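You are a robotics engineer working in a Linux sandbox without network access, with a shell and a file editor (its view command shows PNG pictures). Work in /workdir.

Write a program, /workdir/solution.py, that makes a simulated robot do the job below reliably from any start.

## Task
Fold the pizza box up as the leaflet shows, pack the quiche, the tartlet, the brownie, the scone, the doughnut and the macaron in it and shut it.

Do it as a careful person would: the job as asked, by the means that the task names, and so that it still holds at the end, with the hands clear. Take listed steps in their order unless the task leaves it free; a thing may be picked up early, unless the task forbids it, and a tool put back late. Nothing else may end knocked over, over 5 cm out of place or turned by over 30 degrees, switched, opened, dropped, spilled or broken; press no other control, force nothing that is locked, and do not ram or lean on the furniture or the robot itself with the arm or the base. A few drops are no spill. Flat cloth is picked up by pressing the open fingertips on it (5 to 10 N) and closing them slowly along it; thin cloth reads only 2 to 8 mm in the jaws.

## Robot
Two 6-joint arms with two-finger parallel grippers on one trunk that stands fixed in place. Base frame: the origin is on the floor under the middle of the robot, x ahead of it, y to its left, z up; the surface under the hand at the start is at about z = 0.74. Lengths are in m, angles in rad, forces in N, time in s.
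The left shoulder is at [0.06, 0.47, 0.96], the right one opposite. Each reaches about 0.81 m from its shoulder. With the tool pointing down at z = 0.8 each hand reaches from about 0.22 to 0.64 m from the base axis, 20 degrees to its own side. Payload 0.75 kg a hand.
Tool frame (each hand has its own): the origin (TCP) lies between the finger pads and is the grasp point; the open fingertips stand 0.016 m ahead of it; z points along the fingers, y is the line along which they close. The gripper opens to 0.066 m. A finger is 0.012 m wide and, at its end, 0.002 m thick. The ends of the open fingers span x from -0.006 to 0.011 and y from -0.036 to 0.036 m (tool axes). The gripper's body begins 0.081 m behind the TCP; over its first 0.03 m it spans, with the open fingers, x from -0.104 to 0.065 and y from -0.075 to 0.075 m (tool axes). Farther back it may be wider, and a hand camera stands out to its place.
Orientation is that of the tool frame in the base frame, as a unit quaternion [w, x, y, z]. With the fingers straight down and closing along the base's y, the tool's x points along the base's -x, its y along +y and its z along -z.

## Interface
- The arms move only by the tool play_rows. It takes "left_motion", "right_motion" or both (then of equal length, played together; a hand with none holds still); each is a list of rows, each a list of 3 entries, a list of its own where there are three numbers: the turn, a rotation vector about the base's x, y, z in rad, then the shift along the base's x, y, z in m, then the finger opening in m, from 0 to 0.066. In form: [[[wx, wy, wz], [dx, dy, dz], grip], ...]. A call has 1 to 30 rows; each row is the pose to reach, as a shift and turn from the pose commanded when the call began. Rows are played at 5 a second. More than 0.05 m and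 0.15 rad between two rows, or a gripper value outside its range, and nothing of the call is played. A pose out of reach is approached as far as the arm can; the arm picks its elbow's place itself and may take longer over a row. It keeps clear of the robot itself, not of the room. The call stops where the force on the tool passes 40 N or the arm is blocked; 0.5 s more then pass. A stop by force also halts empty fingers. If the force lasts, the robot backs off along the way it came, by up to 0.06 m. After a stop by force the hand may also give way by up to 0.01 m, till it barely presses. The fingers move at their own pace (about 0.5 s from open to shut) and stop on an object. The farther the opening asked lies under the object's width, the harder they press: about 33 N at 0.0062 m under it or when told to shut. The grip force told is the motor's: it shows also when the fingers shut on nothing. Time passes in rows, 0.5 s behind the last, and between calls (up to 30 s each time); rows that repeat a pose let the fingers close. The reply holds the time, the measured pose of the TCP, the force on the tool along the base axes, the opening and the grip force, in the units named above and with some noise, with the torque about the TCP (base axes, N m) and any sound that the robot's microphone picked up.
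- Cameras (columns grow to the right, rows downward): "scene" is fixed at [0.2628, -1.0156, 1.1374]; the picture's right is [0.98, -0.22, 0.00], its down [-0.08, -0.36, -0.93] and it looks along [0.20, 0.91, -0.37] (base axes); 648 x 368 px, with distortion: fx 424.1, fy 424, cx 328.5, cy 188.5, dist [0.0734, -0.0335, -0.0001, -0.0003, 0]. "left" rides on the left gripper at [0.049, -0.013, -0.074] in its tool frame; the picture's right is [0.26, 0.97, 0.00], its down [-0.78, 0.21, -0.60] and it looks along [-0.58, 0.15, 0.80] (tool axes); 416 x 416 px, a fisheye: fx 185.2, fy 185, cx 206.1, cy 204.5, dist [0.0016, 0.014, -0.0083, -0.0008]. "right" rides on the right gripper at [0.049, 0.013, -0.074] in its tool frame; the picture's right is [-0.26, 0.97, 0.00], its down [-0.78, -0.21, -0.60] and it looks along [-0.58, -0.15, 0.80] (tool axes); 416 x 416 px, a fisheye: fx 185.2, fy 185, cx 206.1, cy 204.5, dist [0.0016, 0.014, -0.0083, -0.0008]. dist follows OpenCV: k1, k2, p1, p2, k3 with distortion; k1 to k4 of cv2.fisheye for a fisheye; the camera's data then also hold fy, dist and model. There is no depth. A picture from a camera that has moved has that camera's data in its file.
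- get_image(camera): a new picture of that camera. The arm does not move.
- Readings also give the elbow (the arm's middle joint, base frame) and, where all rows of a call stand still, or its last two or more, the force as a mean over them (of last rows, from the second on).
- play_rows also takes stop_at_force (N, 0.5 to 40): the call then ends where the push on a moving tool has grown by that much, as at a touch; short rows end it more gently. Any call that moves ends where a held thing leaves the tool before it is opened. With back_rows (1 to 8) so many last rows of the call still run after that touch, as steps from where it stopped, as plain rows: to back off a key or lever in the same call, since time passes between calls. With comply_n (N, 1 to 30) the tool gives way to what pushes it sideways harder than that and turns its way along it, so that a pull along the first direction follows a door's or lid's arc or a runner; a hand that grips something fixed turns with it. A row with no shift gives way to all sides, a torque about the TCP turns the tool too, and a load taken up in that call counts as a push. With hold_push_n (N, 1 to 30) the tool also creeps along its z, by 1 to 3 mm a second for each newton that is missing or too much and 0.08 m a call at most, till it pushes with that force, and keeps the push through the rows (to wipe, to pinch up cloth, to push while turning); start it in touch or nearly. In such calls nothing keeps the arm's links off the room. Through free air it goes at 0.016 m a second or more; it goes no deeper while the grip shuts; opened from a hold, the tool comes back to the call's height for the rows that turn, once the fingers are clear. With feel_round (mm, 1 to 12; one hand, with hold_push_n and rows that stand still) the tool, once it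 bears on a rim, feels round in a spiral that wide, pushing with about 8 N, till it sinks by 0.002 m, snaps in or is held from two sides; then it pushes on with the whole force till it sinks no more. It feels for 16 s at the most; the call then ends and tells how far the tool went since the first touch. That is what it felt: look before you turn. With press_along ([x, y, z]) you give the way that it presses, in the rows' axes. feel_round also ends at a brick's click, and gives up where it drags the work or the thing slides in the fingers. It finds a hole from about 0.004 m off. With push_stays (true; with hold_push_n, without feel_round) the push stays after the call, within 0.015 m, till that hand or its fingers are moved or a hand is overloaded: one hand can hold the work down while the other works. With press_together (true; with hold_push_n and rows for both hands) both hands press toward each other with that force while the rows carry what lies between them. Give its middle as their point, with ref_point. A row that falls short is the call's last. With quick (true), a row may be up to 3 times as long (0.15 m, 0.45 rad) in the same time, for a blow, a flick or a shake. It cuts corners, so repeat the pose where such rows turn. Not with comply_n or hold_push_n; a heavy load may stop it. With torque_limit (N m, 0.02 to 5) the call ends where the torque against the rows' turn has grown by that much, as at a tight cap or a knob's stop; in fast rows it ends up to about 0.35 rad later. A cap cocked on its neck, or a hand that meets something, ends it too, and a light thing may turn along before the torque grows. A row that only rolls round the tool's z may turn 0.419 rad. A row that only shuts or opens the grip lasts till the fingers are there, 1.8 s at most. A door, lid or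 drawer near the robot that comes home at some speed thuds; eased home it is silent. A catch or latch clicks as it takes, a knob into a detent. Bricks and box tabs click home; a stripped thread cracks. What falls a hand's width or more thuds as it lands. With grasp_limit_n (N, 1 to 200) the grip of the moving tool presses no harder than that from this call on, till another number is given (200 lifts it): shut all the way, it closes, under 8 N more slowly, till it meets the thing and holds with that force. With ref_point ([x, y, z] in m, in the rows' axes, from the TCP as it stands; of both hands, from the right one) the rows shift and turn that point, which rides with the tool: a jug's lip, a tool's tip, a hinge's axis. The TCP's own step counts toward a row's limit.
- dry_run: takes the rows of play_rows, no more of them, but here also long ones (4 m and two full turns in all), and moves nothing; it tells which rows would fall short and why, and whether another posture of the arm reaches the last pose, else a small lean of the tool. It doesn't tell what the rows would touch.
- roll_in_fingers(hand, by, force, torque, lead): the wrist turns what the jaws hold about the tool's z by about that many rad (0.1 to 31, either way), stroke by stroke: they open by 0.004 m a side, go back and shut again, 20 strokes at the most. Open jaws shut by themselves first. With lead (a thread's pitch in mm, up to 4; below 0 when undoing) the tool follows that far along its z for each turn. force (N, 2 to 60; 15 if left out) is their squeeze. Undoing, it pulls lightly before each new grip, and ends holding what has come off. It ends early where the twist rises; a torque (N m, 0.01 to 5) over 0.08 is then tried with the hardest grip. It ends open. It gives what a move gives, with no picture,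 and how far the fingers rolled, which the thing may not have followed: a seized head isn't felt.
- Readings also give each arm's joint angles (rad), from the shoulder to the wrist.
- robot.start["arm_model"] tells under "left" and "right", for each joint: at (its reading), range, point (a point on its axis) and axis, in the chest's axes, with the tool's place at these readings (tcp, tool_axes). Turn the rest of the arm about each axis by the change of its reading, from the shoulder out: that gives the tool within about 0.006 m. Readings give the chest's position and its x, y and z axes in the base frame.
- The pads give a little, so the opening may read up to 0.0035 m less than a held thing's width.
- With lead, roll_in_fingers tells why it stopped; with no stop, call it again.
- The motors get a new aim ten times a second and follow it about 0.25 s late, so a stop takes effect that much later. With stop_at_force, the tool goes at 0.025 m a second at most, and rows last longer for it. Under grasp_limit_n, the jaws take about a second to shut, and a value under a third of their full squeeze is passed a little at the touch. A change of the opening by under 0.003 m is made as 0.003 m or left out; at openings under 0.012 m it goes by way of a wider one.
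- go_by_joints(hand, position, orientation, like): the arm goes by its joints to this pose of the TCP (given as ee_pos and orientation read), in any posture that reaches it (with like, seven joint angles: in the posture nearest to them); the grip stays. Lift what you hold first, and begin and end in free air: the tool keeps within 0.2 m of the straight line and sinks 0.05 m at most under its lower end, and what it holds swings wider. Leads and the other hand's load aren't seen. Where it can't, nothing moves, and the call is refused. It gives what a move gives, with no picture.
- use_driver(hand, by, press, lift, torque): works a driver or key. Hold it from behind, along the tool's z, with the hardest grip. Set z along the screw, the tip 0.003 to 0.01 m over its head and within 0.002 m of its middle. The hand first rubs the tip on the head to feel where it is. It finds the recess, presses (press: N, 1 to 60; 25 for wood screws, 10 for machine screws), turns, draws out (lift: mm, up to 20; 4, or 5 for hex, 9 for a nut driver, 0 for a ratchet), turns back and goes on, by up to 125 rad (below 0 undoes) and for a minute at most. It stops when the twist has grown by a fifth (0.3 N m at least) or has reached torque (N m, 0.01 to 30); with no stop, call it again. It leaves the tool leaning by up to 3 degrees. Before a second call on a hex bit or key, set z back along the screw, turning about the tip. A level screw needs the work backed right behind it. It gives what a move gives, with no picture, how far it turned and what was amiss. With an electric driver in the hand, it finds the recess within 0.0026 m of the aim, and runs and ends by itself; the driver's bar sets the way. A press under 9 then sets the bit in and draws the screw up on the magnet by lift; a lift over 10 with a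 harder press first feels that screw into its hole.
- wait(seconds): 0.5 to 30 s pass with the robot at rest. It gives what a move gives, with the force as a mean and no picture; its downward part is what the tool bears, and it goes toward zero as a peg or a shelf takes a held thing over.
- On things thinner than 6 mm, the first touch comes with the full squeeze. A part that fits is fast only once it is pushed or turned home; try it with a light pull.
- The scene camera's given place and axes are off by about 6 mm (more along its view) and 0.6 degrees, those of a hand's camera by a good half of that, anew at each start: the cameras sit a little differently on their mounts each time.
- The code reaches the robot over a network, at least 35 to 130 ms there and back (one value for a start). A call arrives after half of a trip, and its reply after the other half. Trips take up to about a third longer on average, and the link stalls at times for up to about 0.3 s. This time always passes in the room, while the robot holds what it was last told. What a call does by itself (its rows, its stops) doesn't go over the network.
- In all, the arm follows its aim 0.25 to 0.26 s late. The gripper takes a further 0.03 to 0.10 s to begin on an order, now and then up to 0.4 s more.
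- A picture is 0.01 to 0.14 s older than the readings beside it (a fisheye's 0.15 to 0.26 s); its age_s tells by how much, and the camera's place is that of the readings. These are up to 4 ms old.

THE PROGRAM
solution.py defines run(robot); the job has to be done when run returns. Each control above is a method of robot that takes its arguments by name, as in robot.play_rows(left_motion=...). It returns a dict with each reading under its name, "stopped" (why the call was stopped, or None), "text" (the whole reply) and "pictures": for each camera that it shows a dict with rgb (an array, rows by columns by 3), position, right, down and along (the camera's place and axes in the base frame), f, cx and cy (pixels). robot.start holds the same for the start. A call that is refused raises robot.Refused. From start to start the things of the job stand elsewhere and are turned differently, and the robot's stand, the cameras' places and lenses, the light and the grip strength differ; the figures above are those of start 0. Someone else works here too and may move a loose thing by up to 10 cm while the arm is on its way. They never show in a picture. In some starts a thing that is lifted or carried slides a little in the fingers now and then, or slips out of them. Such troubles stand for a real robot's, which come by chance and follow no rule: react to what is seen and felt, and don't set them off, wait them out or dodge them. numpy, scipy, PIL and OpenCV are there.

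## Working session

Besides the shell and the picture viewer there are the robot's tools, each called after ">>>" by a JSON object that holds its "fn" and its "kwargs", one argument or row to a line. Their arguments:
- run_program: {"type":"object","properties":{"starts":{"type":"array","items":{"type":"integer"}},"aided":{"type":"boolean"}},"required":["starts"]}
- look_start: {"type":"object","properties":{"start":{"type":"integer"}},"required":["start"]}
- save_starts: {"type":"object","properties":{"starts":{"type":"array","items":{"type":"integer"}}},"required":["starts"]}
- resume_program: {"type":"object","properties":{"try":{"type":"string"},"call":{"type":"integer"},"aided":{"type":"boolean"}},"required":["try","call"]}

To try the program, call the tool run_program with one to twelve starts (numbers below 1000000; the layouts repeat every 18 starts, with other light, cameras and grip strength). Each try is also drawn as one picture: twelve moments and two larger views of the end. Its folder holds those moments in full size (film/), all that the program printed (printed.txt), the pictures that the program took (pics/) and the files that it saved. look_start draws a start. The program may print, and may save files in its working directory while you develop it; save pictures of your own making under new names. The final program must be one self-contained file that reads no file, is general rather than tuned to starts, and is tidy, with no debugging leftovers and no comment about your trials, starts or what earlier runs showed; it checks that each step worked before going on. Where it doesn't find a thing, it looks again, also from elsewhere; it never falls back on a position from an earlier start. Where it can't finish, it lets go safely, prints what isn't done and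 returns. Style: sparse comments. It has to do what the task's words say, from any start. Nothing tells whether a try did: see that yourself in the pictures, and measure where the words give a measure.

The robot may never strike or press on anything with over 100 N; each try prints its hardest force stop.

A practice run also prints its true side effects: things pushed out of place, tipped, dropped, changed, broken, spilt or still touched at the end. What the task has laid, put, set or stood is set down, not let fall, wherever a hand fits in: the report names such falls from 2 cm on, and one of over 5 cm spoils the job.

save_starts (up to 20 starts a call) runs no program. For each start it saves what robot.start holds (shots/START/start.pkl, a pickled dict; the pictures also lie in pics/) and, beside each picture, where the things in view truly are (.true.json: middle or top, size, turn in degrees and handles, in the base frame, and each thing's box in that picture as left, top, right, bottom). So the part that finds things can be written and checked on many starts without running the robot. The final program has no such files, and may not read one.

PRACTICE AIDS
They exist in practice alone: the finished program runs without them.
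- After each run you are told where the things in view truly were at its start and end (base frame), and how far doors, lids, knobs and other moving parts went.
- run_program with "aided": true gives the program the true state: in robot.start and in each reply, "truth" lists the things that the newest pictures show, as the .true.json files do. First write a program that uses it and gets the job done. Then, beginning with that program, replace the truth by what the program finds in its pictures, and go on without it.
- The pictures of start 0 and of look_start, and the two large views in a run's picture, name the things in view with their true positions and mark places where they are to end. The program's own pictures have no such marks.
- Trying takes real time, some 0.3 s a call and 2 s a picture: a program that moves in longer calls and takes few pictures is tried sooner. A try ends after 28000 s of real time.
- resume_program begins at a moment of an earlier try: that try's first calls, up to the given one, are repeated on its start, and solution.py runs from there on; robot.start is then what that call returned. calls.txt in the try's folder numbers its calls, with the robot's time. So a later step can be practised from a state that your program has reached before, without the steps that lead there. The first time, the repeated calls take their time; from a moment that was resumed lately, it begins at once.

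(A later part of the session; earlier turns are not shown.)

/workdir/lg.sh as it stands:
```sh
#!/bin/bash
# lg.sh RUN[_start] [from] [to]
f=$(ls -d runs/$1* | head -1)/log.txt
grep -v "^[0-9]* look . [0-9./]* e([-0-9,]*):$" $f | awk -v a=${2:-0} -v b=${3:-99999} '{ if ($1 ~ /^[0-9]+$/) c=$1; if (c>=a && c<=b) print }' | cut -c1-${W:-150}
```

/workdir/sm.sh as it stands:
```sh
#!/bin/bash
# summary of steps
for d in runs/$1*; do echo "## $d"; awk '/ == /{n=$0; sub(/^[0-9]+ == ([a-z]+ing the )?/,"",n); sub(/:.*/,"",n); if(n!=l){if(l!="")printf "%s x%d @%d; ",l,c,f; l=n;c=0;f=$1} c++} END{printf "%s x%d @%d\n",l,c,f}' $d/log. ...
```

View /workdir/runs/096_start6/film.png

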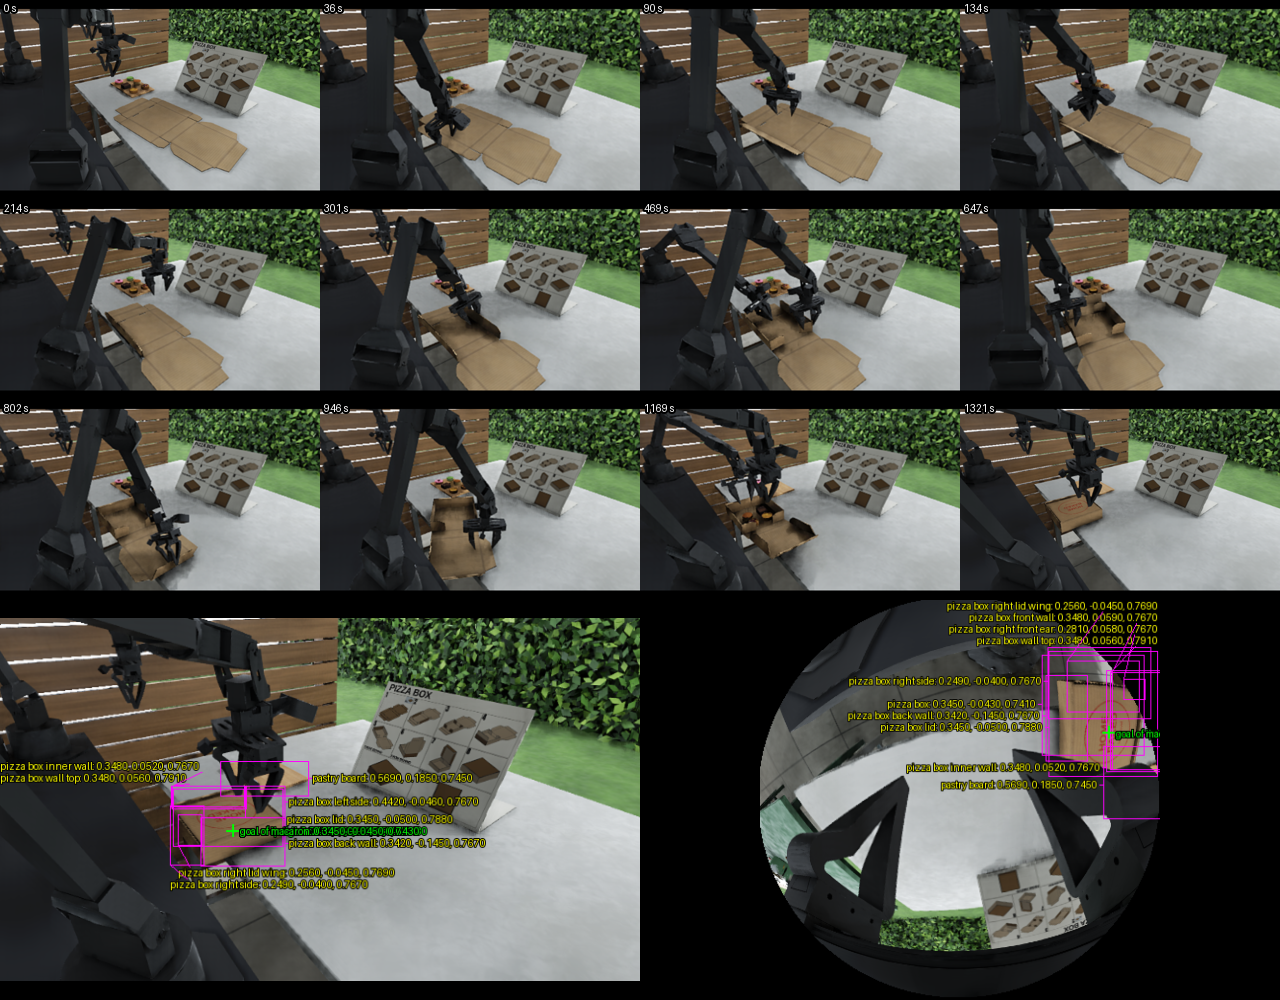

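```bash
cd /workdir; ./sm.sh 096; cat src/track.py
```

```text
## runs/096_start1
box x1 @0; side- x4 @0; side+ x6 @107; back ear- x1 @230; back ear+ x1 @255; front ear+ x1 @275; front ear- x1 @300; front wall x2 @326; flap x2 @438; wing- x2 @484
      1 
      1 Traceback (most recent call last):
      1 ValueError: operands could not be broadcast together with shapes (0,) (2,) (0,) 
3
## runs/096_start5
box x1 @0; side- x4 @0; side+ x7 @98; back ear- x1 @231; back ear+ x1 @262; front ear+ x1 @279; front ear- x1 @304; front wall x2 @328; flap x2 @439; wing- x4 @484; wing+ x6 @563; back x1 @689; quiche x1 @719; tartlet x1 @731; brownie x1 @744; scone x1 @757; doughnut x1 @769; macaron x1 @783; lid x2 @796
      1 LEFT []
      1 shutting the lid: the box has moved
3
## runs/096_start6
box x1 @0; side- x5 @0; side+ x6 @120; back ear- x1 @233; back ear+ x1 @269; front ear+ x1 @291; front ear- x1 @317; front wall x2 @341; flap x2 @451; wing- x3 @501; wing+ x3 @555; back x1 @621; quiche x1 @653; tartlet x1 @665; brownie x1 @679; scone x1 @691; doughnut x1 @705; macaron x1 @718; lid x1 @732
      1 LEFT []
3
## runs/096_start9
box x1 @0; side- x4 @0; side+ x7 @96; back ear- x1 @224; back ear+ x1 @253; front ear+ x1 @275; front ear- x1 @299; front wall x2 @325; flap x3 @433; wing- x3 @500; wing+ x4 @564; back x1 @640; quiche x2 @671; tartlet x1 @697; brownie x1 @709; scone x1 @723; doughnut x1 @736; macaron x1 @750; lid x1 @763
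      1 LEFT []
      1 folding the side+: stopped in row 3 (right hand): the force on the tool passed its limit at 40 N (the readings
7


MOUNT = {h: frame(Rot.from_matrix([[-s * .2556, -.7758, -.5768], [.9667, -s * .205, -s * .1528],
                                   [0, -.5967, .8024]]).as_matrix(), (.0488, s * .0128, -.0732))
         for h, s in SIGN.items()}
OPEN, TIP = 0.066, vec(0.0034, 0, 0.016)
PLAY = vec(5, 2, 4, 5, 5, 7) * 1e-3
LOCAL = vec(4, 3, 5, 8, 8, 8) * 1e-3
CELL = 0.004
GROUND = np.stack(np.meshgrid(np.arange(0.1, 0.85, CELL), np.arange(-0.8, 0.6, CELL)), -1)
UNMARKED = [NAMES.index(n) for n in WALL]


def sample(image, uv, order=1):
    uv = uv.astype(np.float32)
    flat = uv.reshape(len(uv), -1, 2)
    return cv2.remap(image, flat[..., 0], flat[..., 1], order).reshape(uv.shape[:-1] + image.shape[2:])


def peak(values, steps):
    j = values[:, 1:-1].argmax(1) + 1
    i = np.arange(len(j))
    a, b, c = values[i, j - 1], values[i, j], values[i, j + 1]
    shift = np.clip(0.5 * (a - c) / np.minimum(a - 2 * b + c, -1e-6), -1, 1)
    return steps[j] + shift * (steps[1] - steps[0]), np.where((b >= a) & (b >= c), b, 0)


def lay(view, C, image, grid, z):
    """An image laid on a level plane, and which of its cells are in sight."""
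    points = np.c_[grid.reshape(-1, 2), np.full(grid[..., 0].size, z)]
    uv = view.project(C, points).reshape(grid.shape)
    ahead = (points - C[:3, 3]) @ C[:3, 2] > 0.3 * np.linalg.norm(points - C[:3, 3], axis=1)
    return sample(image, uv), view.clear(uv) & ahead.reshape(grid.shape[:2])


def brownness(view, C, z):
    chroma, seen = lay(view, C, view.chroma, GROUND, z)
    return (np.clip((chroma - 0.09) / 0.05, -1, 1) * seen).astype(np.float32)


def match(clues, turns, near, span):
    """The place and turn at which outlines fit maps of the table best."""
    best, n = (-np.inf,), 125
    for turn in turns:
        score = np.where(np.abs(GROUND - near).max(2) > span, -np.inf, 0)
        for evidence, outline in clues:
            inside = np.zeros((2 * n + 1, 2 * n + 1), np.float32)
            for shape in outline(turn):
                cv2.fillConvexPoly(inside, np.round(shape / CELL + n).astype(np.int32), 1)
            kernel = 2 * inside - 0.7 * cv2.erode(inside, np.ones((9, 9))) - cv2.dilate(inside, np.ones((9, 9)))
            score = score + cv2.filter2D(evidence, -1, kernel, borderType=cv2.BORDER_CONSTANT)
        best = max(best, (score.max(), *GROUND.reshape(-1, 2)[score.argmax()], turn))
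    return best[1:]


class View:
    """A picture, with the arm's readings that go with it."""

    def __init__(self, cam, hand, q=None, way=None, read=None):
        self.cam, self.hand, self.q, self.way, self.read = cam, hand, q, way, read
        rgb = cam['rgb'].astype(np.float32)
        self.rgb = rgb
        bright = rgb.mean(2)
        grey = (bright > 0.5 * np.percentile(bright, 90)) & (rgb.max(2) < 250)
        grey &= np.abs(np.log((rgb[..., 0] + 1) / (rgb[..., 2] + 1))) < 0.27
        grey &= np.abs(np.log((2 * rgb[..., 1] + 1) / (rgb[..., 0] + rgb[..., 2] + 1))) < 0.08
        white = np.median(rgb[grey] / bright[grey, None], 0) if grey.sum() > 300 else np.ones(3)
        self.rgb = rgb = cv2.GaussianBlur(rgb / white.astype(np.float32), (0, 0), 0.7)
        self.brown = rgb[..., 0] - rgb[..., 2]
        self.bright = rgb.mean(2)
        self.chroma = self.brown / (rgb[..., 0] + rgb[..., 2] + 12)
        self.robot = np.zeros(self.bright.shape, np.uint8)

    def mask(self, C, spheres, mount=None, width=None):
        """Mark the pixels that the robot itself takes up."""
        h, w = self.robot.shape
        y, x = np.indices((h, w))
        sight = rays(self.cam, np.c_[x[2::4, 2::4].ravel(), y[2::4, 2::4].ravel()]) @ C[:3, :3].T
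        to = spheres[:, :3] - C[:3, 3]
        hit = (sight @ to.T > np.sqrt(((to**2).sum(1) - (spheres[:, 3] + 0.008)**2).clip(1e-6))).any(1)
        self.robot = cv2.resize(hit.reshape(x[2::4, 2::4].shape).astype(np.uint8), (w, h), interpolation=cv2.INTER_NEAREST)
        if mount is not None:
            for s in (-1, 1):
                points = [(x0 + dx * t, s * (width / 2 + dy), .016 - t) for t in np.linspace(0, .06, 7)
                          for x0, dx in ((.0083, .2), (-.0015, -.35)) for dy in (-.09 * t * (dx < 0), .002 + .45 * t)]
                cv2.fillConvexPoly(self.robot, cv2.convexHull(self.project(mount, np.array(points)).round().astype(np.int32)), 1)
            self.robot[(y > 0.62 * h) & (self.bright < 105) & (self.chroma < 0.075)] = 1
            self.robot = cv2.dilate(self.robot, np.ones((9, 9)))
            self.robot[np.hypot(x - self.cam['cx'], y - self.cam['cy']) > 195] = 1
        self.robot[[0, -1]] = self.robot[:, [0, -1]] = 1
        return self

    def clear(self, uv):
        h, w = self.robot.shape
        inside = (uv > 0).all(-1) & (uv[..., 0] < w - 1) & (uv[..., 1] < h - 1)
        return inside & (sample(self.robot, uv, 0) == 0)

    def project(self, C, points):
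        return pixels(self.cam, (points - C[:3, 3]) @ C[:3, :3])

    def normals(self, C, points, along, out):
        """Pixels, the edges' outward normals in the picture, and pixels per metre of a shift."""
        uv = self.project(C, points)
        J = np.stack([(self.project(C, points + e * 1e-4) - uv) / 1e-4 for e in np.eye(3)], 2)
        t = np.einsum('nij,nj->ni', J, along)
        n = np.c_[-t[:, 1], t[:, 0]] / (np.linalg.norm(t, axis=1)[:, None] + 1e-9)
        grad = np.einsum('ni,nij->nj', n, J)
        flip = np.where((grad * out).sum(1) < 0, -1, 1)[:, None]
        return uv, n * flip, grad * flip, t

    def profile(self, image, uv, n, t, steps):
        spread = t[:, None, None] * vec(-0.0016, 0, 0.0016)[:, None]
        return sample(image, uv[:, None, None] + steps[:, None, None] * n[:, None, None] + spread).mean(2)


class World:
    """Kalman filter over the box's pose, its creases, and the errors of both arms and their cameras."""

    def __init__(self):
        sizes = [('box', vec(.1, .1, .5)), ('angles', np.full(len(HINGES), 1e-3)), ('scene', vec(.008, .008, .008, .005, .005, .008))]
        for h in HANDS:
            sizes += [(h + 'offset', vec(.03, .012, .02, .05, .05, .05)), (h + 'local', LOCAL), (h + 'play', PLAY / 2),
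                      (h + 'mount', vec(.004, .004, .004, .003, .003, .005))]
        ends = np.cumsum([len(s) for _, s in sizes])
        self.at = {name: np.arange(e - len(s), e) for (name, s), e in zip(sizes, ends)}
        self.x = np.zeros(ends[-1])
        self.P = np.diag(np.concatenate([s for _, s in sizes])**2)
        self.anchor = {h: np.zeros(6) for h in HANDS}
        for h in HANDS:
            self.x[self.at[h + 'play']] = PLAY

    def get(self, name):
        return self.x[self.at[name]]

    @property
    def box(self):
        x, y, yaw = self.get('box')
        return frame(rz(yaw), (x, y, TABLE + CARD / 2))

    @property
    def angles(self):
        return dict(zip(HINGES, self.get('angles')))

    def frames(self, **changed):
        return panel_frames(self.box, {**self.angles, **changed})

    def forget(self, index, value, spread):
        self.x[index] = value
        self.P[index, :] = self.P[:, index] = 0
        self.P[index, index] = np.square(spread)

    def set_angle(self, name, value, spread=0.15):
        self.forget(self.at['angles'][HINGES.index(name)], value, spread)

    def loosen(self, shift=0.003, turn=0.015):
        i, j = self.at['box'], self.at['angles']
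        self.P[i, i] += vec(shift, shift, turn)**2
        self.P[j, j] += (np.abs(self.x[j]) > 0.05) * 0.015**2

    def crease(self, name, s=0.0):
        """A frame on a crease, s from its middle: x toward the panel that hangs on it, z up from the other."""
        parent, at, way, _ = PANELS[name]
        x = vec(*way, 0)
        return self.frames()[parent] @ frame(np.array([x, np.cross(EZ, x), EZ]).T, vec(*at, 0) + s * np.abs(np.cross(x, EZ)))

    def shadows(self, eye, z, turn):
        """The panels' outlines as they lie on the plane z when seen from `eye`, with the box turned so."""
        frames = panel_frames(frame(rz(turn), self.box[:3, 3]), self.angles)
        corners = [apply(frames[n], np.c_[PANELS[n][3], np.zeros(len(PANELS[n][3]))]) for n in NAMES]
        return [eye[:2] + (c - eye)[:, :2] * ((eye[2] - z) / (eye[2] - c[:, 2:]).clip(0.05)) for c in corners]

    def memory(self, hand, q):
        return np.exp(-np.linalg.norm((q - self.anchor[hand]) * [1, 1, 1, .5, .5, .3]) / 0.7)

    def error(self, hand, q, way):
        """True joint angles less those read."""
        return self.get(hand + 'offset') + self.get(hand + 'local') * self.memory(hand, q) - self.get(hand + 'play') * way

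    def tool(self, hand, q, way, read):
        return fk(hand, q + self.error(hand, q, way)) @ inv(fk(hand, q)) @ read

    def arrive(self, hand, q):
        a, i = self.memory(hand, q), self.at[hand + 'local']
        self.x[i] *= a
        self.P[i, :] *= a
        self.P[:, i] *= a
        self.P[i, i] += (1 - a * a) * LOCAL**2 + 0.0007**2
        self.anchor[hand] = q

    def mount(self, hand):
        m = self.get(hand + 'mount')
        return MOUNT[hand] @ frame(rotv(m[:3]), m[3:])

    def camera(self, view):
        if view.hand == 'scene':
            m = self.get('scene')
            return camera_frame(view.cam) @ frame(rotv(m[:3]), m[3:])
        return self.tool(view.hand, view.q, view.way, view.read) @ self.mount(view.hand)

    def arm_rows(self, H, hand, q, way, points, grad):
        """How a measurement grad . point changes with the joint errors, for points that ride on the hand."""
        _, on, axes = chain(hand, q + self.error(hand, q, way))
        lever = np.stack([(np.cross(a, points - p) * grad).sum(1) for p, a in zip(on, axes)], 1)
        H[:, self.at[hand + 'offset']] = H[:, self.at[hand + 'local']] = lever
        H[:, self.at[hand + 'play']] = -lever * way

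    def camera_rows(self, view, C, points, grad):
        H = np.zeros((len(points), len(self.x)))
        if view.hand != 'scene':
            self.arm_rows(H, view.hand, view.q, view.way, points, -grad)
        i = self.at['scene' if view.hand == 'scene' else view.hand + 'mount']
        H[:, i] = -np.c_[np.cross(points - C[:3, 3], grad) @ C[:3, :3], grad @ C[:3, :3]]
        return H

    def update(self, measure, rounds):
        """Iterated robust update; measure(k) gives residuals, their rows and their spread."""
        x0, info = self.x.copy(), np.linalg.inv(self.P)
        for k in range(rounds):
            r, H, sigma, scale = measure(k)
            step = np.zeros(len(x0))
            for _ in range(4):
                w = 1 / sigma**2 / (1 + ((r - H @ step) / scale)**2)
                A = info + H.T @ (H * w[:, None])
                step = np.linalg.solve(A, H.T @ (w * r) - info @ (self.x - x0))
            self.x = self.x + step
        self.P = np.linalg.inv(A)

    def marks(self, view, frames, faint=False):
        """The outlines and creases that this picture should show."""
        C = self.camera(view)
        eye = C[:3, 3]
        panel, kind, hinge = np.tile([MARK_PANEL, MARK_KIND, MARK_HINGE], 2)
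        T = np.array([frames[n] for n in NAMES])[panel]
        side = np.repeat([1, -1], len(MARK_AT))
        face, out = T[:, :3, 2] * side[:, None], np.einsum('nij,nj->ni', T[:, :3, :3], np.tile(MARK_OUT, (2, 1)))
        points = np.einsum('nij,nj->ni', T[:, :3, :3], np.tile(MARK_AT, (2, 1))) + T[:, :3, 3] + face * CARD / 2
        far = np.linalg.norm(points - eye, axis=1)
        sight = (points - eye) / far[:, None]
        shows, rim = -(sight * face).sum(1), -(sight * out).sum(1)
        lying = (points[:, 2] < TABLE + 2 * CARD) & (np.abs(face[:, 2]) > 0.99)
        bend = np.array([0] + [np.arccos(min(1, frames[h][:3, 2] @ frames[PANELS[h][0]][:3, 2])) for h in HINGES])[hinge]
        crease = (kind == FOLD) & (bend < 0.1) & (panel == hinge) & (side > 0) & ~np.isin(hinge, UNMARKED)
        ok = np.where(lying | crease, shows > 0.12, (shows > 0) != (rim > 0)) & (sight @ C[:3, 2] > 0.3)
        ok &= (kind != FOLD) | crease | (bend > 0.5) & ((side < 0) | lying)
        panel, kind, face, out, points, far, sight, rim, lying, crease = [
            a[ok] for a in (panel, kind, face, out, points, far, sight, rim, lying, crease)]
        uv, n, grad, t = view.normals(C, points, np.cross(face, out), out + face * ~(lying | crease)[:, None])
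        ok = view.clear(uv) & (first_hit(frames, eye, sight, panel) > far - 0.005) & (np.linalg.norm(t, axis=1) > 60)
        free = np.isinf(first_hit(frames, eye, rays(view.cam, uv + 2.5 * n) @ C[:3, :3].T, panel))
        ok &= (kind == HOLE) | crease | free | (kind == CUT) & (faint | lying & (rim > 0.4))
        return C, [a[ok] for a in (panel, points, uv, n, grad, t, crease, free)]

    def edges(self, view, frames, reach):
        C, (panel, points, uv, n, grad, t, crease, _) = self.marks(view, frames)
        if len(uv) < 3:
            return np.zeros(0), np.zeros((0, len(self.x))), np.zeros(0, bool), panel, crease
        H = self.camera_rows(view, C, points, grad)
        H[:, self.at['box']] = np.c_[grad[:, :2], np.cross(points - self.box[:3, 3], grad)[:, 2]]
        for k, name in enumerate(HINGES):
            _, at, way, _ = PANELS[name]
            axis = frames[name][:3, :3] @ np.cross(vec(*way, 0), EZ)
            H[:, self.at['angles'][k]] = MOVED_BY[panel, k] * (np.cross(axis, points - apply(frames[name], vec(*at, 0))) * grad).sum(1)
        radius = np.clip(2 + 2.5 * np.sqrt(((H @ self.P) * H).sum(1)), 2.5, reach)
        steps = np.arange(-np.ceil(radius.max()) - 4.5, np.ceil(radius.max()) + 4.6, 0.5)
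        brown = view.profile(view.brown, uv, n, t, steps)
        bright = view.profile(view.bright, uv, n, t, steps)
        drop = (brown[:, 7:-9] - brown[:, 9:-7]) / (0.5 * brown[:, 4:-12].clip(0) + 25)
        dip = (0.5 * (bright[:, :-16] + bright[:, 16:]) + np.minimum(bright[:, :-16], bright[:, 16:])) / 1.5
        dip = (dip * 0.75 - bright[:, 8:-8]) / (bright[:, 8:-8] + 20) * 4
        steps = steps[8:-8]
        strength = np.where(crease[:, None], dip, drop) * (1 - 0.4 * (steps / radius[:, None])**2)
        r, best = peak(np.where(np.abs(steps) <= radius[:, None] + 0.5, strength, 0), steps)
        found = (best > 0.09) & view.clear(uv + r[:, None] * n) & ~(crease & (radius > 6))
        self.debug = (uv, n, r, found)  #dev
        return r, H, found, panel, crease

    def see(self, view, reach=20, unsure=()):
        """Refine everything from a picture, leaving out the panels that hang on the creases `unsure`."""
        reaches = [reach]
        while reaches[-1] > 3:
            reaches.append(max(3, reaches[-1] * 0.6))
        reaches.append(3)
        steady = ~MOVED_BY[:, [HINGES.index(n) for n in unsure]].any(1)

        def measure(k):
            r, H, found, panel, crease = self.edges(view, self.frames(), reaches[k])
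            found &= steady[panel]
            return r[found], H[found], np.where(crease[found], 1.8, 1.2), max(0.6, reaches[k] / 5)

        self.update(measure, len(reaches))

    def surprise(self, x, P):
        """How unlikely it is that the arms' and cameras' errors have changed so much from the state x."""
        i = np.concatenate([k for name, k in self.at.items() if name not in ('box', 'angles') and 'mount' not in name])
        change = (self.x - x)[i]
        return change @ np.linalg.solve(P[np.ix_(i, i)], change)

    def agreement(self, view):
        """The share of the expected edges that lie where they should."""
        r, _, found, _, crease = self.edges(view, self.frames(), 3)
        self.expected = (~crease).sum()  #dev
        return (found & ~crease & (np.abs(r) < 1.5)).sum() / ((~crease).sum() + 8)

    def doubtful(self, view):
        """The creases of panels that are in view but not where they are thought to be."""
        r, _, found, panel, crease = self.edges(view, self.frames(), 3)
        shown, met = [np.bincount(panel[k & ~crease], minlength=len(NAMES)) for k in (True, found & (np.abs(r) < 1.5))]
        lost = [name for name, n, m in zip(NAMES, shown, met) if n >= 12 and m < 0.25 * n]
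        return {c for name in lost for c in lineage(name) if self.angles[c] > 0.05}

    def search(self, view, guesses):
        """Try the creases `guesses` (name: angle, spread) at all likely angles; tells which of them the picture settles."""
        names = list(guesses)
        mean, spread = np.array(list(guesses.values())).T
        ways = list(np.eye(len(names)))
        ways += [ways[i] - ways[j] for j, n in enumerate(names) for i, m in enumerate(names) if PANELS[n][0] == m]
        scores, ears = {}, np.isin(names, EARS)
        low, high = np.where(ears, -0.9, np.maximum(-0.05, mean - 3 * spread)), mean + np.minimum(3 * spread, 0.35)

        def rate(angles):
            key = tuple(np.round(angles, 3))
            if key not in scores:
                odds = np.minimum(0.5 * ((angles - mean) / spread)**2, np.where(ears, 3, np.inf))
                scores[key] = self.likeness(view, self.frames(**dict(zip(names, angles)))) - odds.sum()
            return scores[key]

        best = mean
        for way in ways * min(2, len(names)):
            trials = [best + way * k * 0.06 for k in range(-42, 31)]
            best = max((a for a in trials if ((low <= a) & (a <= high)).all()), key=rate, default=best)
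        for name, angle, s in zip(names, best, spread):
            self.set_angle(name, angle, min(s, 0.05))
        lead = [min(rate(best) - rate(best + k * way) for k in (-.48, -.36, -.24, .24, .36, .48)) for way in ways[:len(names)]]
        self.leads = dict(zip(names, lead))  #dev
        return [name for name, by in zip(names, lead) if by > 3]

    def fit(self, view, guesses, span=0.0):
        """Fit the box, which may seem `span` off its place, to a picture; tells how well, and which guesses it settles."""
        settled = []
        for name, (angle, _) in guesses.items():
            self.set_angle(name, angle, 0.01)
        if span:
            self.pull(view, self.locate([view], span))
        if guesses:
            spread = self.P.copy()
            self.see(view, unsure=guesses)
            self.P = spread
            settled = self.search(view, guesses)
        self.see(view, 7 if guesses else 20)
        return self.agreement(view), settled

    def fit_wall(self, views, clicked):
        """Fit the front wall from every shape in which it can rest; tells how well."""
        x, P, fits = self.x, self.P, []
        for front, over in [*product((0, .35, .7, 1.05), (0, .4, .8, 1.3, 1.9)), (1.57, 3.14)]:
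            self.x, self.P, top = x.copy(), P.copy(), np.interp(over, [0, 0.8, 3.14], [0, 0.75, 1.4])
            for name, angle in zip(WALL, (front, top, over - top)):
                self.set_angle(name, angle, 0.05 if name == 'inner' and over < 1 else 0.15)
            for view in views:
                self.see(view, 25)
            front, top, inner = [self.angles[n] for n in WALL]
            if min(front, top, inner) > -0.2 and (top + inner > 2.8 if front > 1.3 else top + inner < 2.3):
                fits.append((sum(self.likeness(v, self.frames()) for v in views) + 20 * clicked * (front > 1.3), self.x, self.P))
        _, self.x, self.P = max(fits, key=lambda k: k[0], default=(0, x, P))
        self.leads = {'wall': [(round(k[0]), *np.degrees(k[1][self.at['angles'][:3]]).round()) for k in sorted(fits, key=lambda k: -k[0])]}  #dev
        return min(self.agreement(v) for v in views)

    def pull(self, view, seems):
        """Share out between the box and the camera that the box seems to be at `seems`."""
        local = vec((.1, .1, 0), (-.1, .1, 0), (.1, -.2, 0), (-.1, -.2, 0)).repeat(2, 0)
        grad, spread = np.tile(np.eye(3)[:2], (4, 1)), self.P.copy()
        seen = apply(inv(self.camera(view)) @ frame(rz(seems[2]), (*seems[:2], TABLE)), local)

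        def measure(_):
            C, points = self.camera(view), apply(self.box, local)
            H = self.camera_rows(view, C, points, grad)
            H[:, self.at['box']] = np.c_[grad[:, :2], np.cross(points - self.box[:3, 3], grad)[:, 2]]
            return ((apply(C, seen) - points) * grad).sum(1), H, 0.006, 1.0

        self.update(measure, 2)
        self.P = spread

    def locate(self, views, span):
        """Find the box roughly from its brown outline, within `span` of where it was."""
        x, y, yaw = self.get('box')

        def outline(eye, turn):
            return [shape - (x, y) for shape in self.shadows(eye, TABLE, turn)]

        clues = [(brownness(v, self.camera(v), TABLE), partial(outline, self.camera(v)[:3, 3])) for v in views]
        turns = yaw + np.arange(-span, span + 1e-6, 0.01) * 4
        return match(clues, turns, (x, y), span)

    def likeness(self, view, frames, slack=1.5):
        """How well the picture bears out the edges that it would show with the panels so."""
        _, (_, _, uv, n, _, t, crease, free) = self.marks(view, frames, True)
        if len(uv) < 3:
            return 0.0
        steps = np.arange(-slack - 1, slack + 1.1, 0.5)
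        brown, bright = [view.profile(image, uv, n, t, steps) for image in (view.brown, view.bright)]
        drop = ((brown[:, :-4] - brown[:, 4:]) / (0.5 * brown[:, :-4].clip(0) + 25)).max(1)
        step = np.abs(np.log((bright[:, :-4] + 15) / (bright[:, 4:] + 15))).max(1)
        score = np.where(free, np.clip(drop / 0.3, 0, 1) - 0.5, 0.7 * (np.clip(step / 0.2, 0, 1) - 0.5))
        spacing, apart = np.linalg.norm(t, axis=1) * 0.005, uv - uv[:, None]
        across, by = [np.abs((apart * way[:, None]).sum(2)) for way in (n, n[:, ::-1] * (1, -1))]
        sharing = ((across < 3) & (by < np.maximum(spacing, 3)[:, None] / 2)).sum(1)
        return (score / sharing)[~crease].sum()

    def see_fingers(self, view, width):
        """Find where the camera sits on its hand from the outline of the fingertips."""
        points, along, out = [], [], []
        for s in (-1, 1):
            a, b = vec(.0083, s * width / 2, .016), vec(-.0015, s * width / 2, .016)
            points += [a + (b - a) * t for t in (.2, .35, .5, .65, .8)]
            along, out = along + [EX] * 5, out + [EZ] * 5
            for t in np.linspace(.002, .026, 7):
                d, e = vec(.2046, s * .4148, -1), vec(-.35, s * .0945, -1)
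                points += [a + d * t + vec(0, s * .0021, 0), b + e * t]
                along, out = along + [d, e], out + [EX, -EX]
        points, along, out = np.array(points), np.array(along), np.array(out)
        edge = np.tile([0] * 5 + [1, 2] * 7, 2) + np.repeat([0, 3], 19)
        i, image = self.at[view.hand + 'mount'], view.bright + 1.5 * view.brown.clip(0)
        level = np.log(image + 20)
        C = self.mount(view.hand)
        n = view.normals(C, points, along, out)[1]

        def rate(shifts):
            moved = apply(inv(C), points) - (shifts - self.x[i[3:]])[:, None]
            at = pixels(view.cam, moved.reshape(-1, 3)).reshape(len(shifts), -1, 2)
            contrast = (sample(level, at + 1.5 * n) - sample(level, at - 1.5 * n)).clip(-0.1, 0.35)
            edges = np.array([contrast[:, edge == k].mean(1) for k in range(6)])
            return (edges.min(0) + edges.mean(0)) / 2

        score, first = rate(self.x[None, i[3:]])[0], self.P[i[3], i[3]] > 0.002**2
        self.note = score.round(2)  #dev
        if first or score < 0.26:
            grid = np.linspace(-0.009, 0.009, 31)
            shifts = np.stack(np.meshgrid(grid, grid, 1.6 * grid), -1).reshape(-1, 3)
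            scores = rate(shifts)
            self.note = score.round(2), scores.max().round(2)  #dev
            if scores.max() > (0.25 if first else max(0.22, score + 0.1)):
                self.forget(i[3:], shifts[scores.argmax()], 0.0019)
            elif first or score < 0.15:
                return

        def measure(k):
            C = self.mount(view.hand)
            uv, n, grad, t = view.normals(C, points, along, out)
            H = np.zeros((len(points), len(self.x)))
            H[:, i] = -np.c_[np.cross(points - C[:3, 3], grad) @ C[:3, :3], grad @ C[:3, :3]]
            steps = np.arange(-3.5, 3.6, 0.5)
            v = view.profile(image, uv, n, t * 0.5, steps)
            r, best = peak(v[:, 2:] - v[:, :-2], steps[1:-1])
            return r[best > 10], H[best > 10], 1.0, 3.0 if k == 0 else 0.7

        self.update(measure, 4)
```

```bash
cd /workdir && W=190 ./lg.sh 096_start1 480 545
```

```text
480 bend 91 r0.66 (w44) a22: flap=96 r(-1,1,-2) w36 g0 F(0,1,20)
481 bend 100 r0.75 (w40) a22: flap=106 r(-1,1,-3) w32 g0 F(-1,1,22)
484 look r 0.84/77 e(1,4,-0) [flap~54 lead 16]: flap=54 box(371,-103,741,0,t0)
484 == folding the wing-:
  chose right side- 0 -1 0.0 cost 0.00 strain 0.00
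487 look r 0.81/181 e(5,3,-1) [fe-~84 !] [be-~82 !] [top~83 !] [inner~100 !]:
491 put at [ 0.415 -0.13   0.   ]: box(413,-134,742,0,t0) r(2,-0,0) w40 g0 F(-0,-0,-1)
492 look r 0.87/198 e(2,4,-0) [fe-~84 !] [be-~83 !] [top~84 !] [inner~100 !]:
  chose right 1 0.0 0.02 cost 0.23 strain 0.17
495 look r 0.61/201 e(3,3,-0) [be-~82 !]:
499 catch -0.045 floor -0.7 (w61) a17: r(-1,1,-0) w61 g8 F(-2,1,24)
500 bend 4 r0.00 (w59) a17: w-=5 r(-0,1,0) w60 g6 F(-9,0,22)
501 bend 20 r0.20 (w58) a19: w-=22 r(1,1,0) w59 g13 F(-9,-0,22)
502 bend 36 r0.40 (w56) a13: w-=35 box(416,-135,741,0,t0) r(-1,0,-0) w49 g9 F(-6,-1,18)
503 bend 68 r0.82 (w50) a14: w-=14 box(419,-134,742,0,t0) r(2,-1,-5) w34 g0 F(-7,-0,10)
506 look r 0.61/261 e(4,3,-1) [be-~80 !] [w-~12 lead 1]:
  doubts {'side-': (89, 89)}
509 look r 0.83/166 e(4,3,-0) [be-~80 !] [w-~15 lead -1]:
509 == folding the wing-:
  chose right 1 0.0 0.02 cost 0.18 strain 0.12
512 look r 0.62/205 e(4,3,-0) [be-~80 !]:
515 catch -0.045 floor 0.3 (w61) a15: r(-1,0,-0) w55 g8 F(-0,0,20)
516 bend 11 r0.00 (w57) a16: w-=18 r(1,-0,-0) w55 g7 F(-9,-2,22)
517 bend 27 r0.21 (w56) a16: w-=35 r(2,-0,-0) w53 g15 F(-10,-2,25)
518 bend 43 r0.42 (w53) a11: w-=46 box(423,-133,742,1,t0) r(1,-1,-2) w42 g9 F(-8,-2,20)
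519 bend 74 r0.84 (w47) a6: w-=68 r(-5,-1,-3) w36 g11 F(-6,-1,21)
520 bend 77 r0.87 (w47) a6: w-=70 r(-5,-2,-3) w35 g12 F(-6,-1,18)
523 look r 0.05/349 0.14/372 0.19/321 LOST e(-28,4,-1) [be-~80 !] [w-~34 lead 2]: w-=37 back=-3 lid=-4 box(452,-135,891,2,t51)
526 look r 0.00/131 0.02/146 0.00/225 LOST e(-121,245,68) [be-~80 !] [w-~34 lead 7 !]: w-=29 back=2 lid=3 flap=52 box(545,-376,746,-67,t2)
529 look r 0.08/325 0.09/230 0.11/331 LOST e(-122,244,68) [be-~80 !] [w-~34 lead 1 !]: back=0 lid=-0 box(546,-375,741,-67,t0)
532 look r 0.24/217 0.20/96 0.15/191 LOST e(-122,244,68) [be-~80 !] [w-~34 lead 3 !]:
535 look r 0.15/129 0.33/131 0.09/244 LOST e(-122,244,68) [be-~80 !] [w-~34 lead 2 !]:
540 look s 0.93/434 e(4,6,1) [be-~81 !] [w-~30 lead 0]:
540 look r 0.91/362 e(3,6,1) [be-~81 !] [w-~31 lead 1]:
Traceback (most recent call last):
  File "solution.py", line 2240, in run
    job(robot)
    ~~~^^^^^^^
  File "solution.py", line 2261, in job
    print('LEFT', B.work()[:1])
                  ~~~~~~^^
  File "solution.py", line 2107, in work
    left = list(dropwhile(lambda step: self.attempt(*step), self.steps()))
  File "solution.py", line 2107, in <lambda>
    left = list(dropwhile(lambda step: self.attempt(*step), self.steps()))
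                                       ~~~~~~~~~~~~^^^^^^^
  File "solution.py", line 1229, in attempt
    action()
    ~~~~~~^^
  File "solution.py", line 1965, in wing
    self.fold(name, 3.1)
    ~~~~~~~~~^^^^^^^^^^^
  File "solution.py", line 1760, in fold
    Fold(self, name, *how).bend(want, hold)
    ~~~~~~~~~~~~~~~~~~~~~~~~~~~^^^^^^^^^^^^
  File "solution.py", line 1500, in bend
    job.glance(hand)
    ~~~~~~~~~~^^^^^^
  File "solution.py", line 1165, in glance
    self.survey()
    ~~~~~~~~~~~^^
  File "solution.py", line 1194, in survey
    self.discover([self.picture(c) for c in ('scene', 'right', 'left')])
    ~~~~~~~~~~~~~^^^^^^^^^^^^^^^^^^^^^^^^^^^^^^^^^^^^^^^^^^^^^^^^^^^^^^^
  File "solution.py", line 1202, in discover
    if sum(self.study(view, (0, 0.08)) for view in views) < 2:
       ~~~^^^^^^^^^^^^^^^^^^^^^^^^^^^^^^^^^^^^^^^^^^^^^^^
  File "solution.py", line 1202, in <genexpr>
    if sum(self.study(view, (0, 0.08)) for view in views) < 2:
           ~~~~~~~~~~^^^^^^^^^^^^^^^^^
  File "solution.py", line 1133, in study
    score, settled = world.fit(view, self.unsure, span)
                     ~~~~~~~~~^^^^^^^^^^^^^^^^^^^^^^^^^
  File "solution.py", line 624, in fit
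    self.see(view, unsure=guesses)
    ~~~~~~~~^^^^^^^^^^^^^^^^^^^^^^
  File "solution.py", line 568, in see
    self.update(measure, len(reaches))
    ~~~~~~~~~~~^^^^^^^^^^^^^^^^^^^^^^^
  File "solution.py", line 497, in update
    r, H, sigma, scale = measure(k)
                         ~~~~~~~^^^
  File "solution.py", line 565, in measure
    found &= steady[panel]
ValueError: operands could not be broadcast together with shapes (0,) (2,) (0,) 
```

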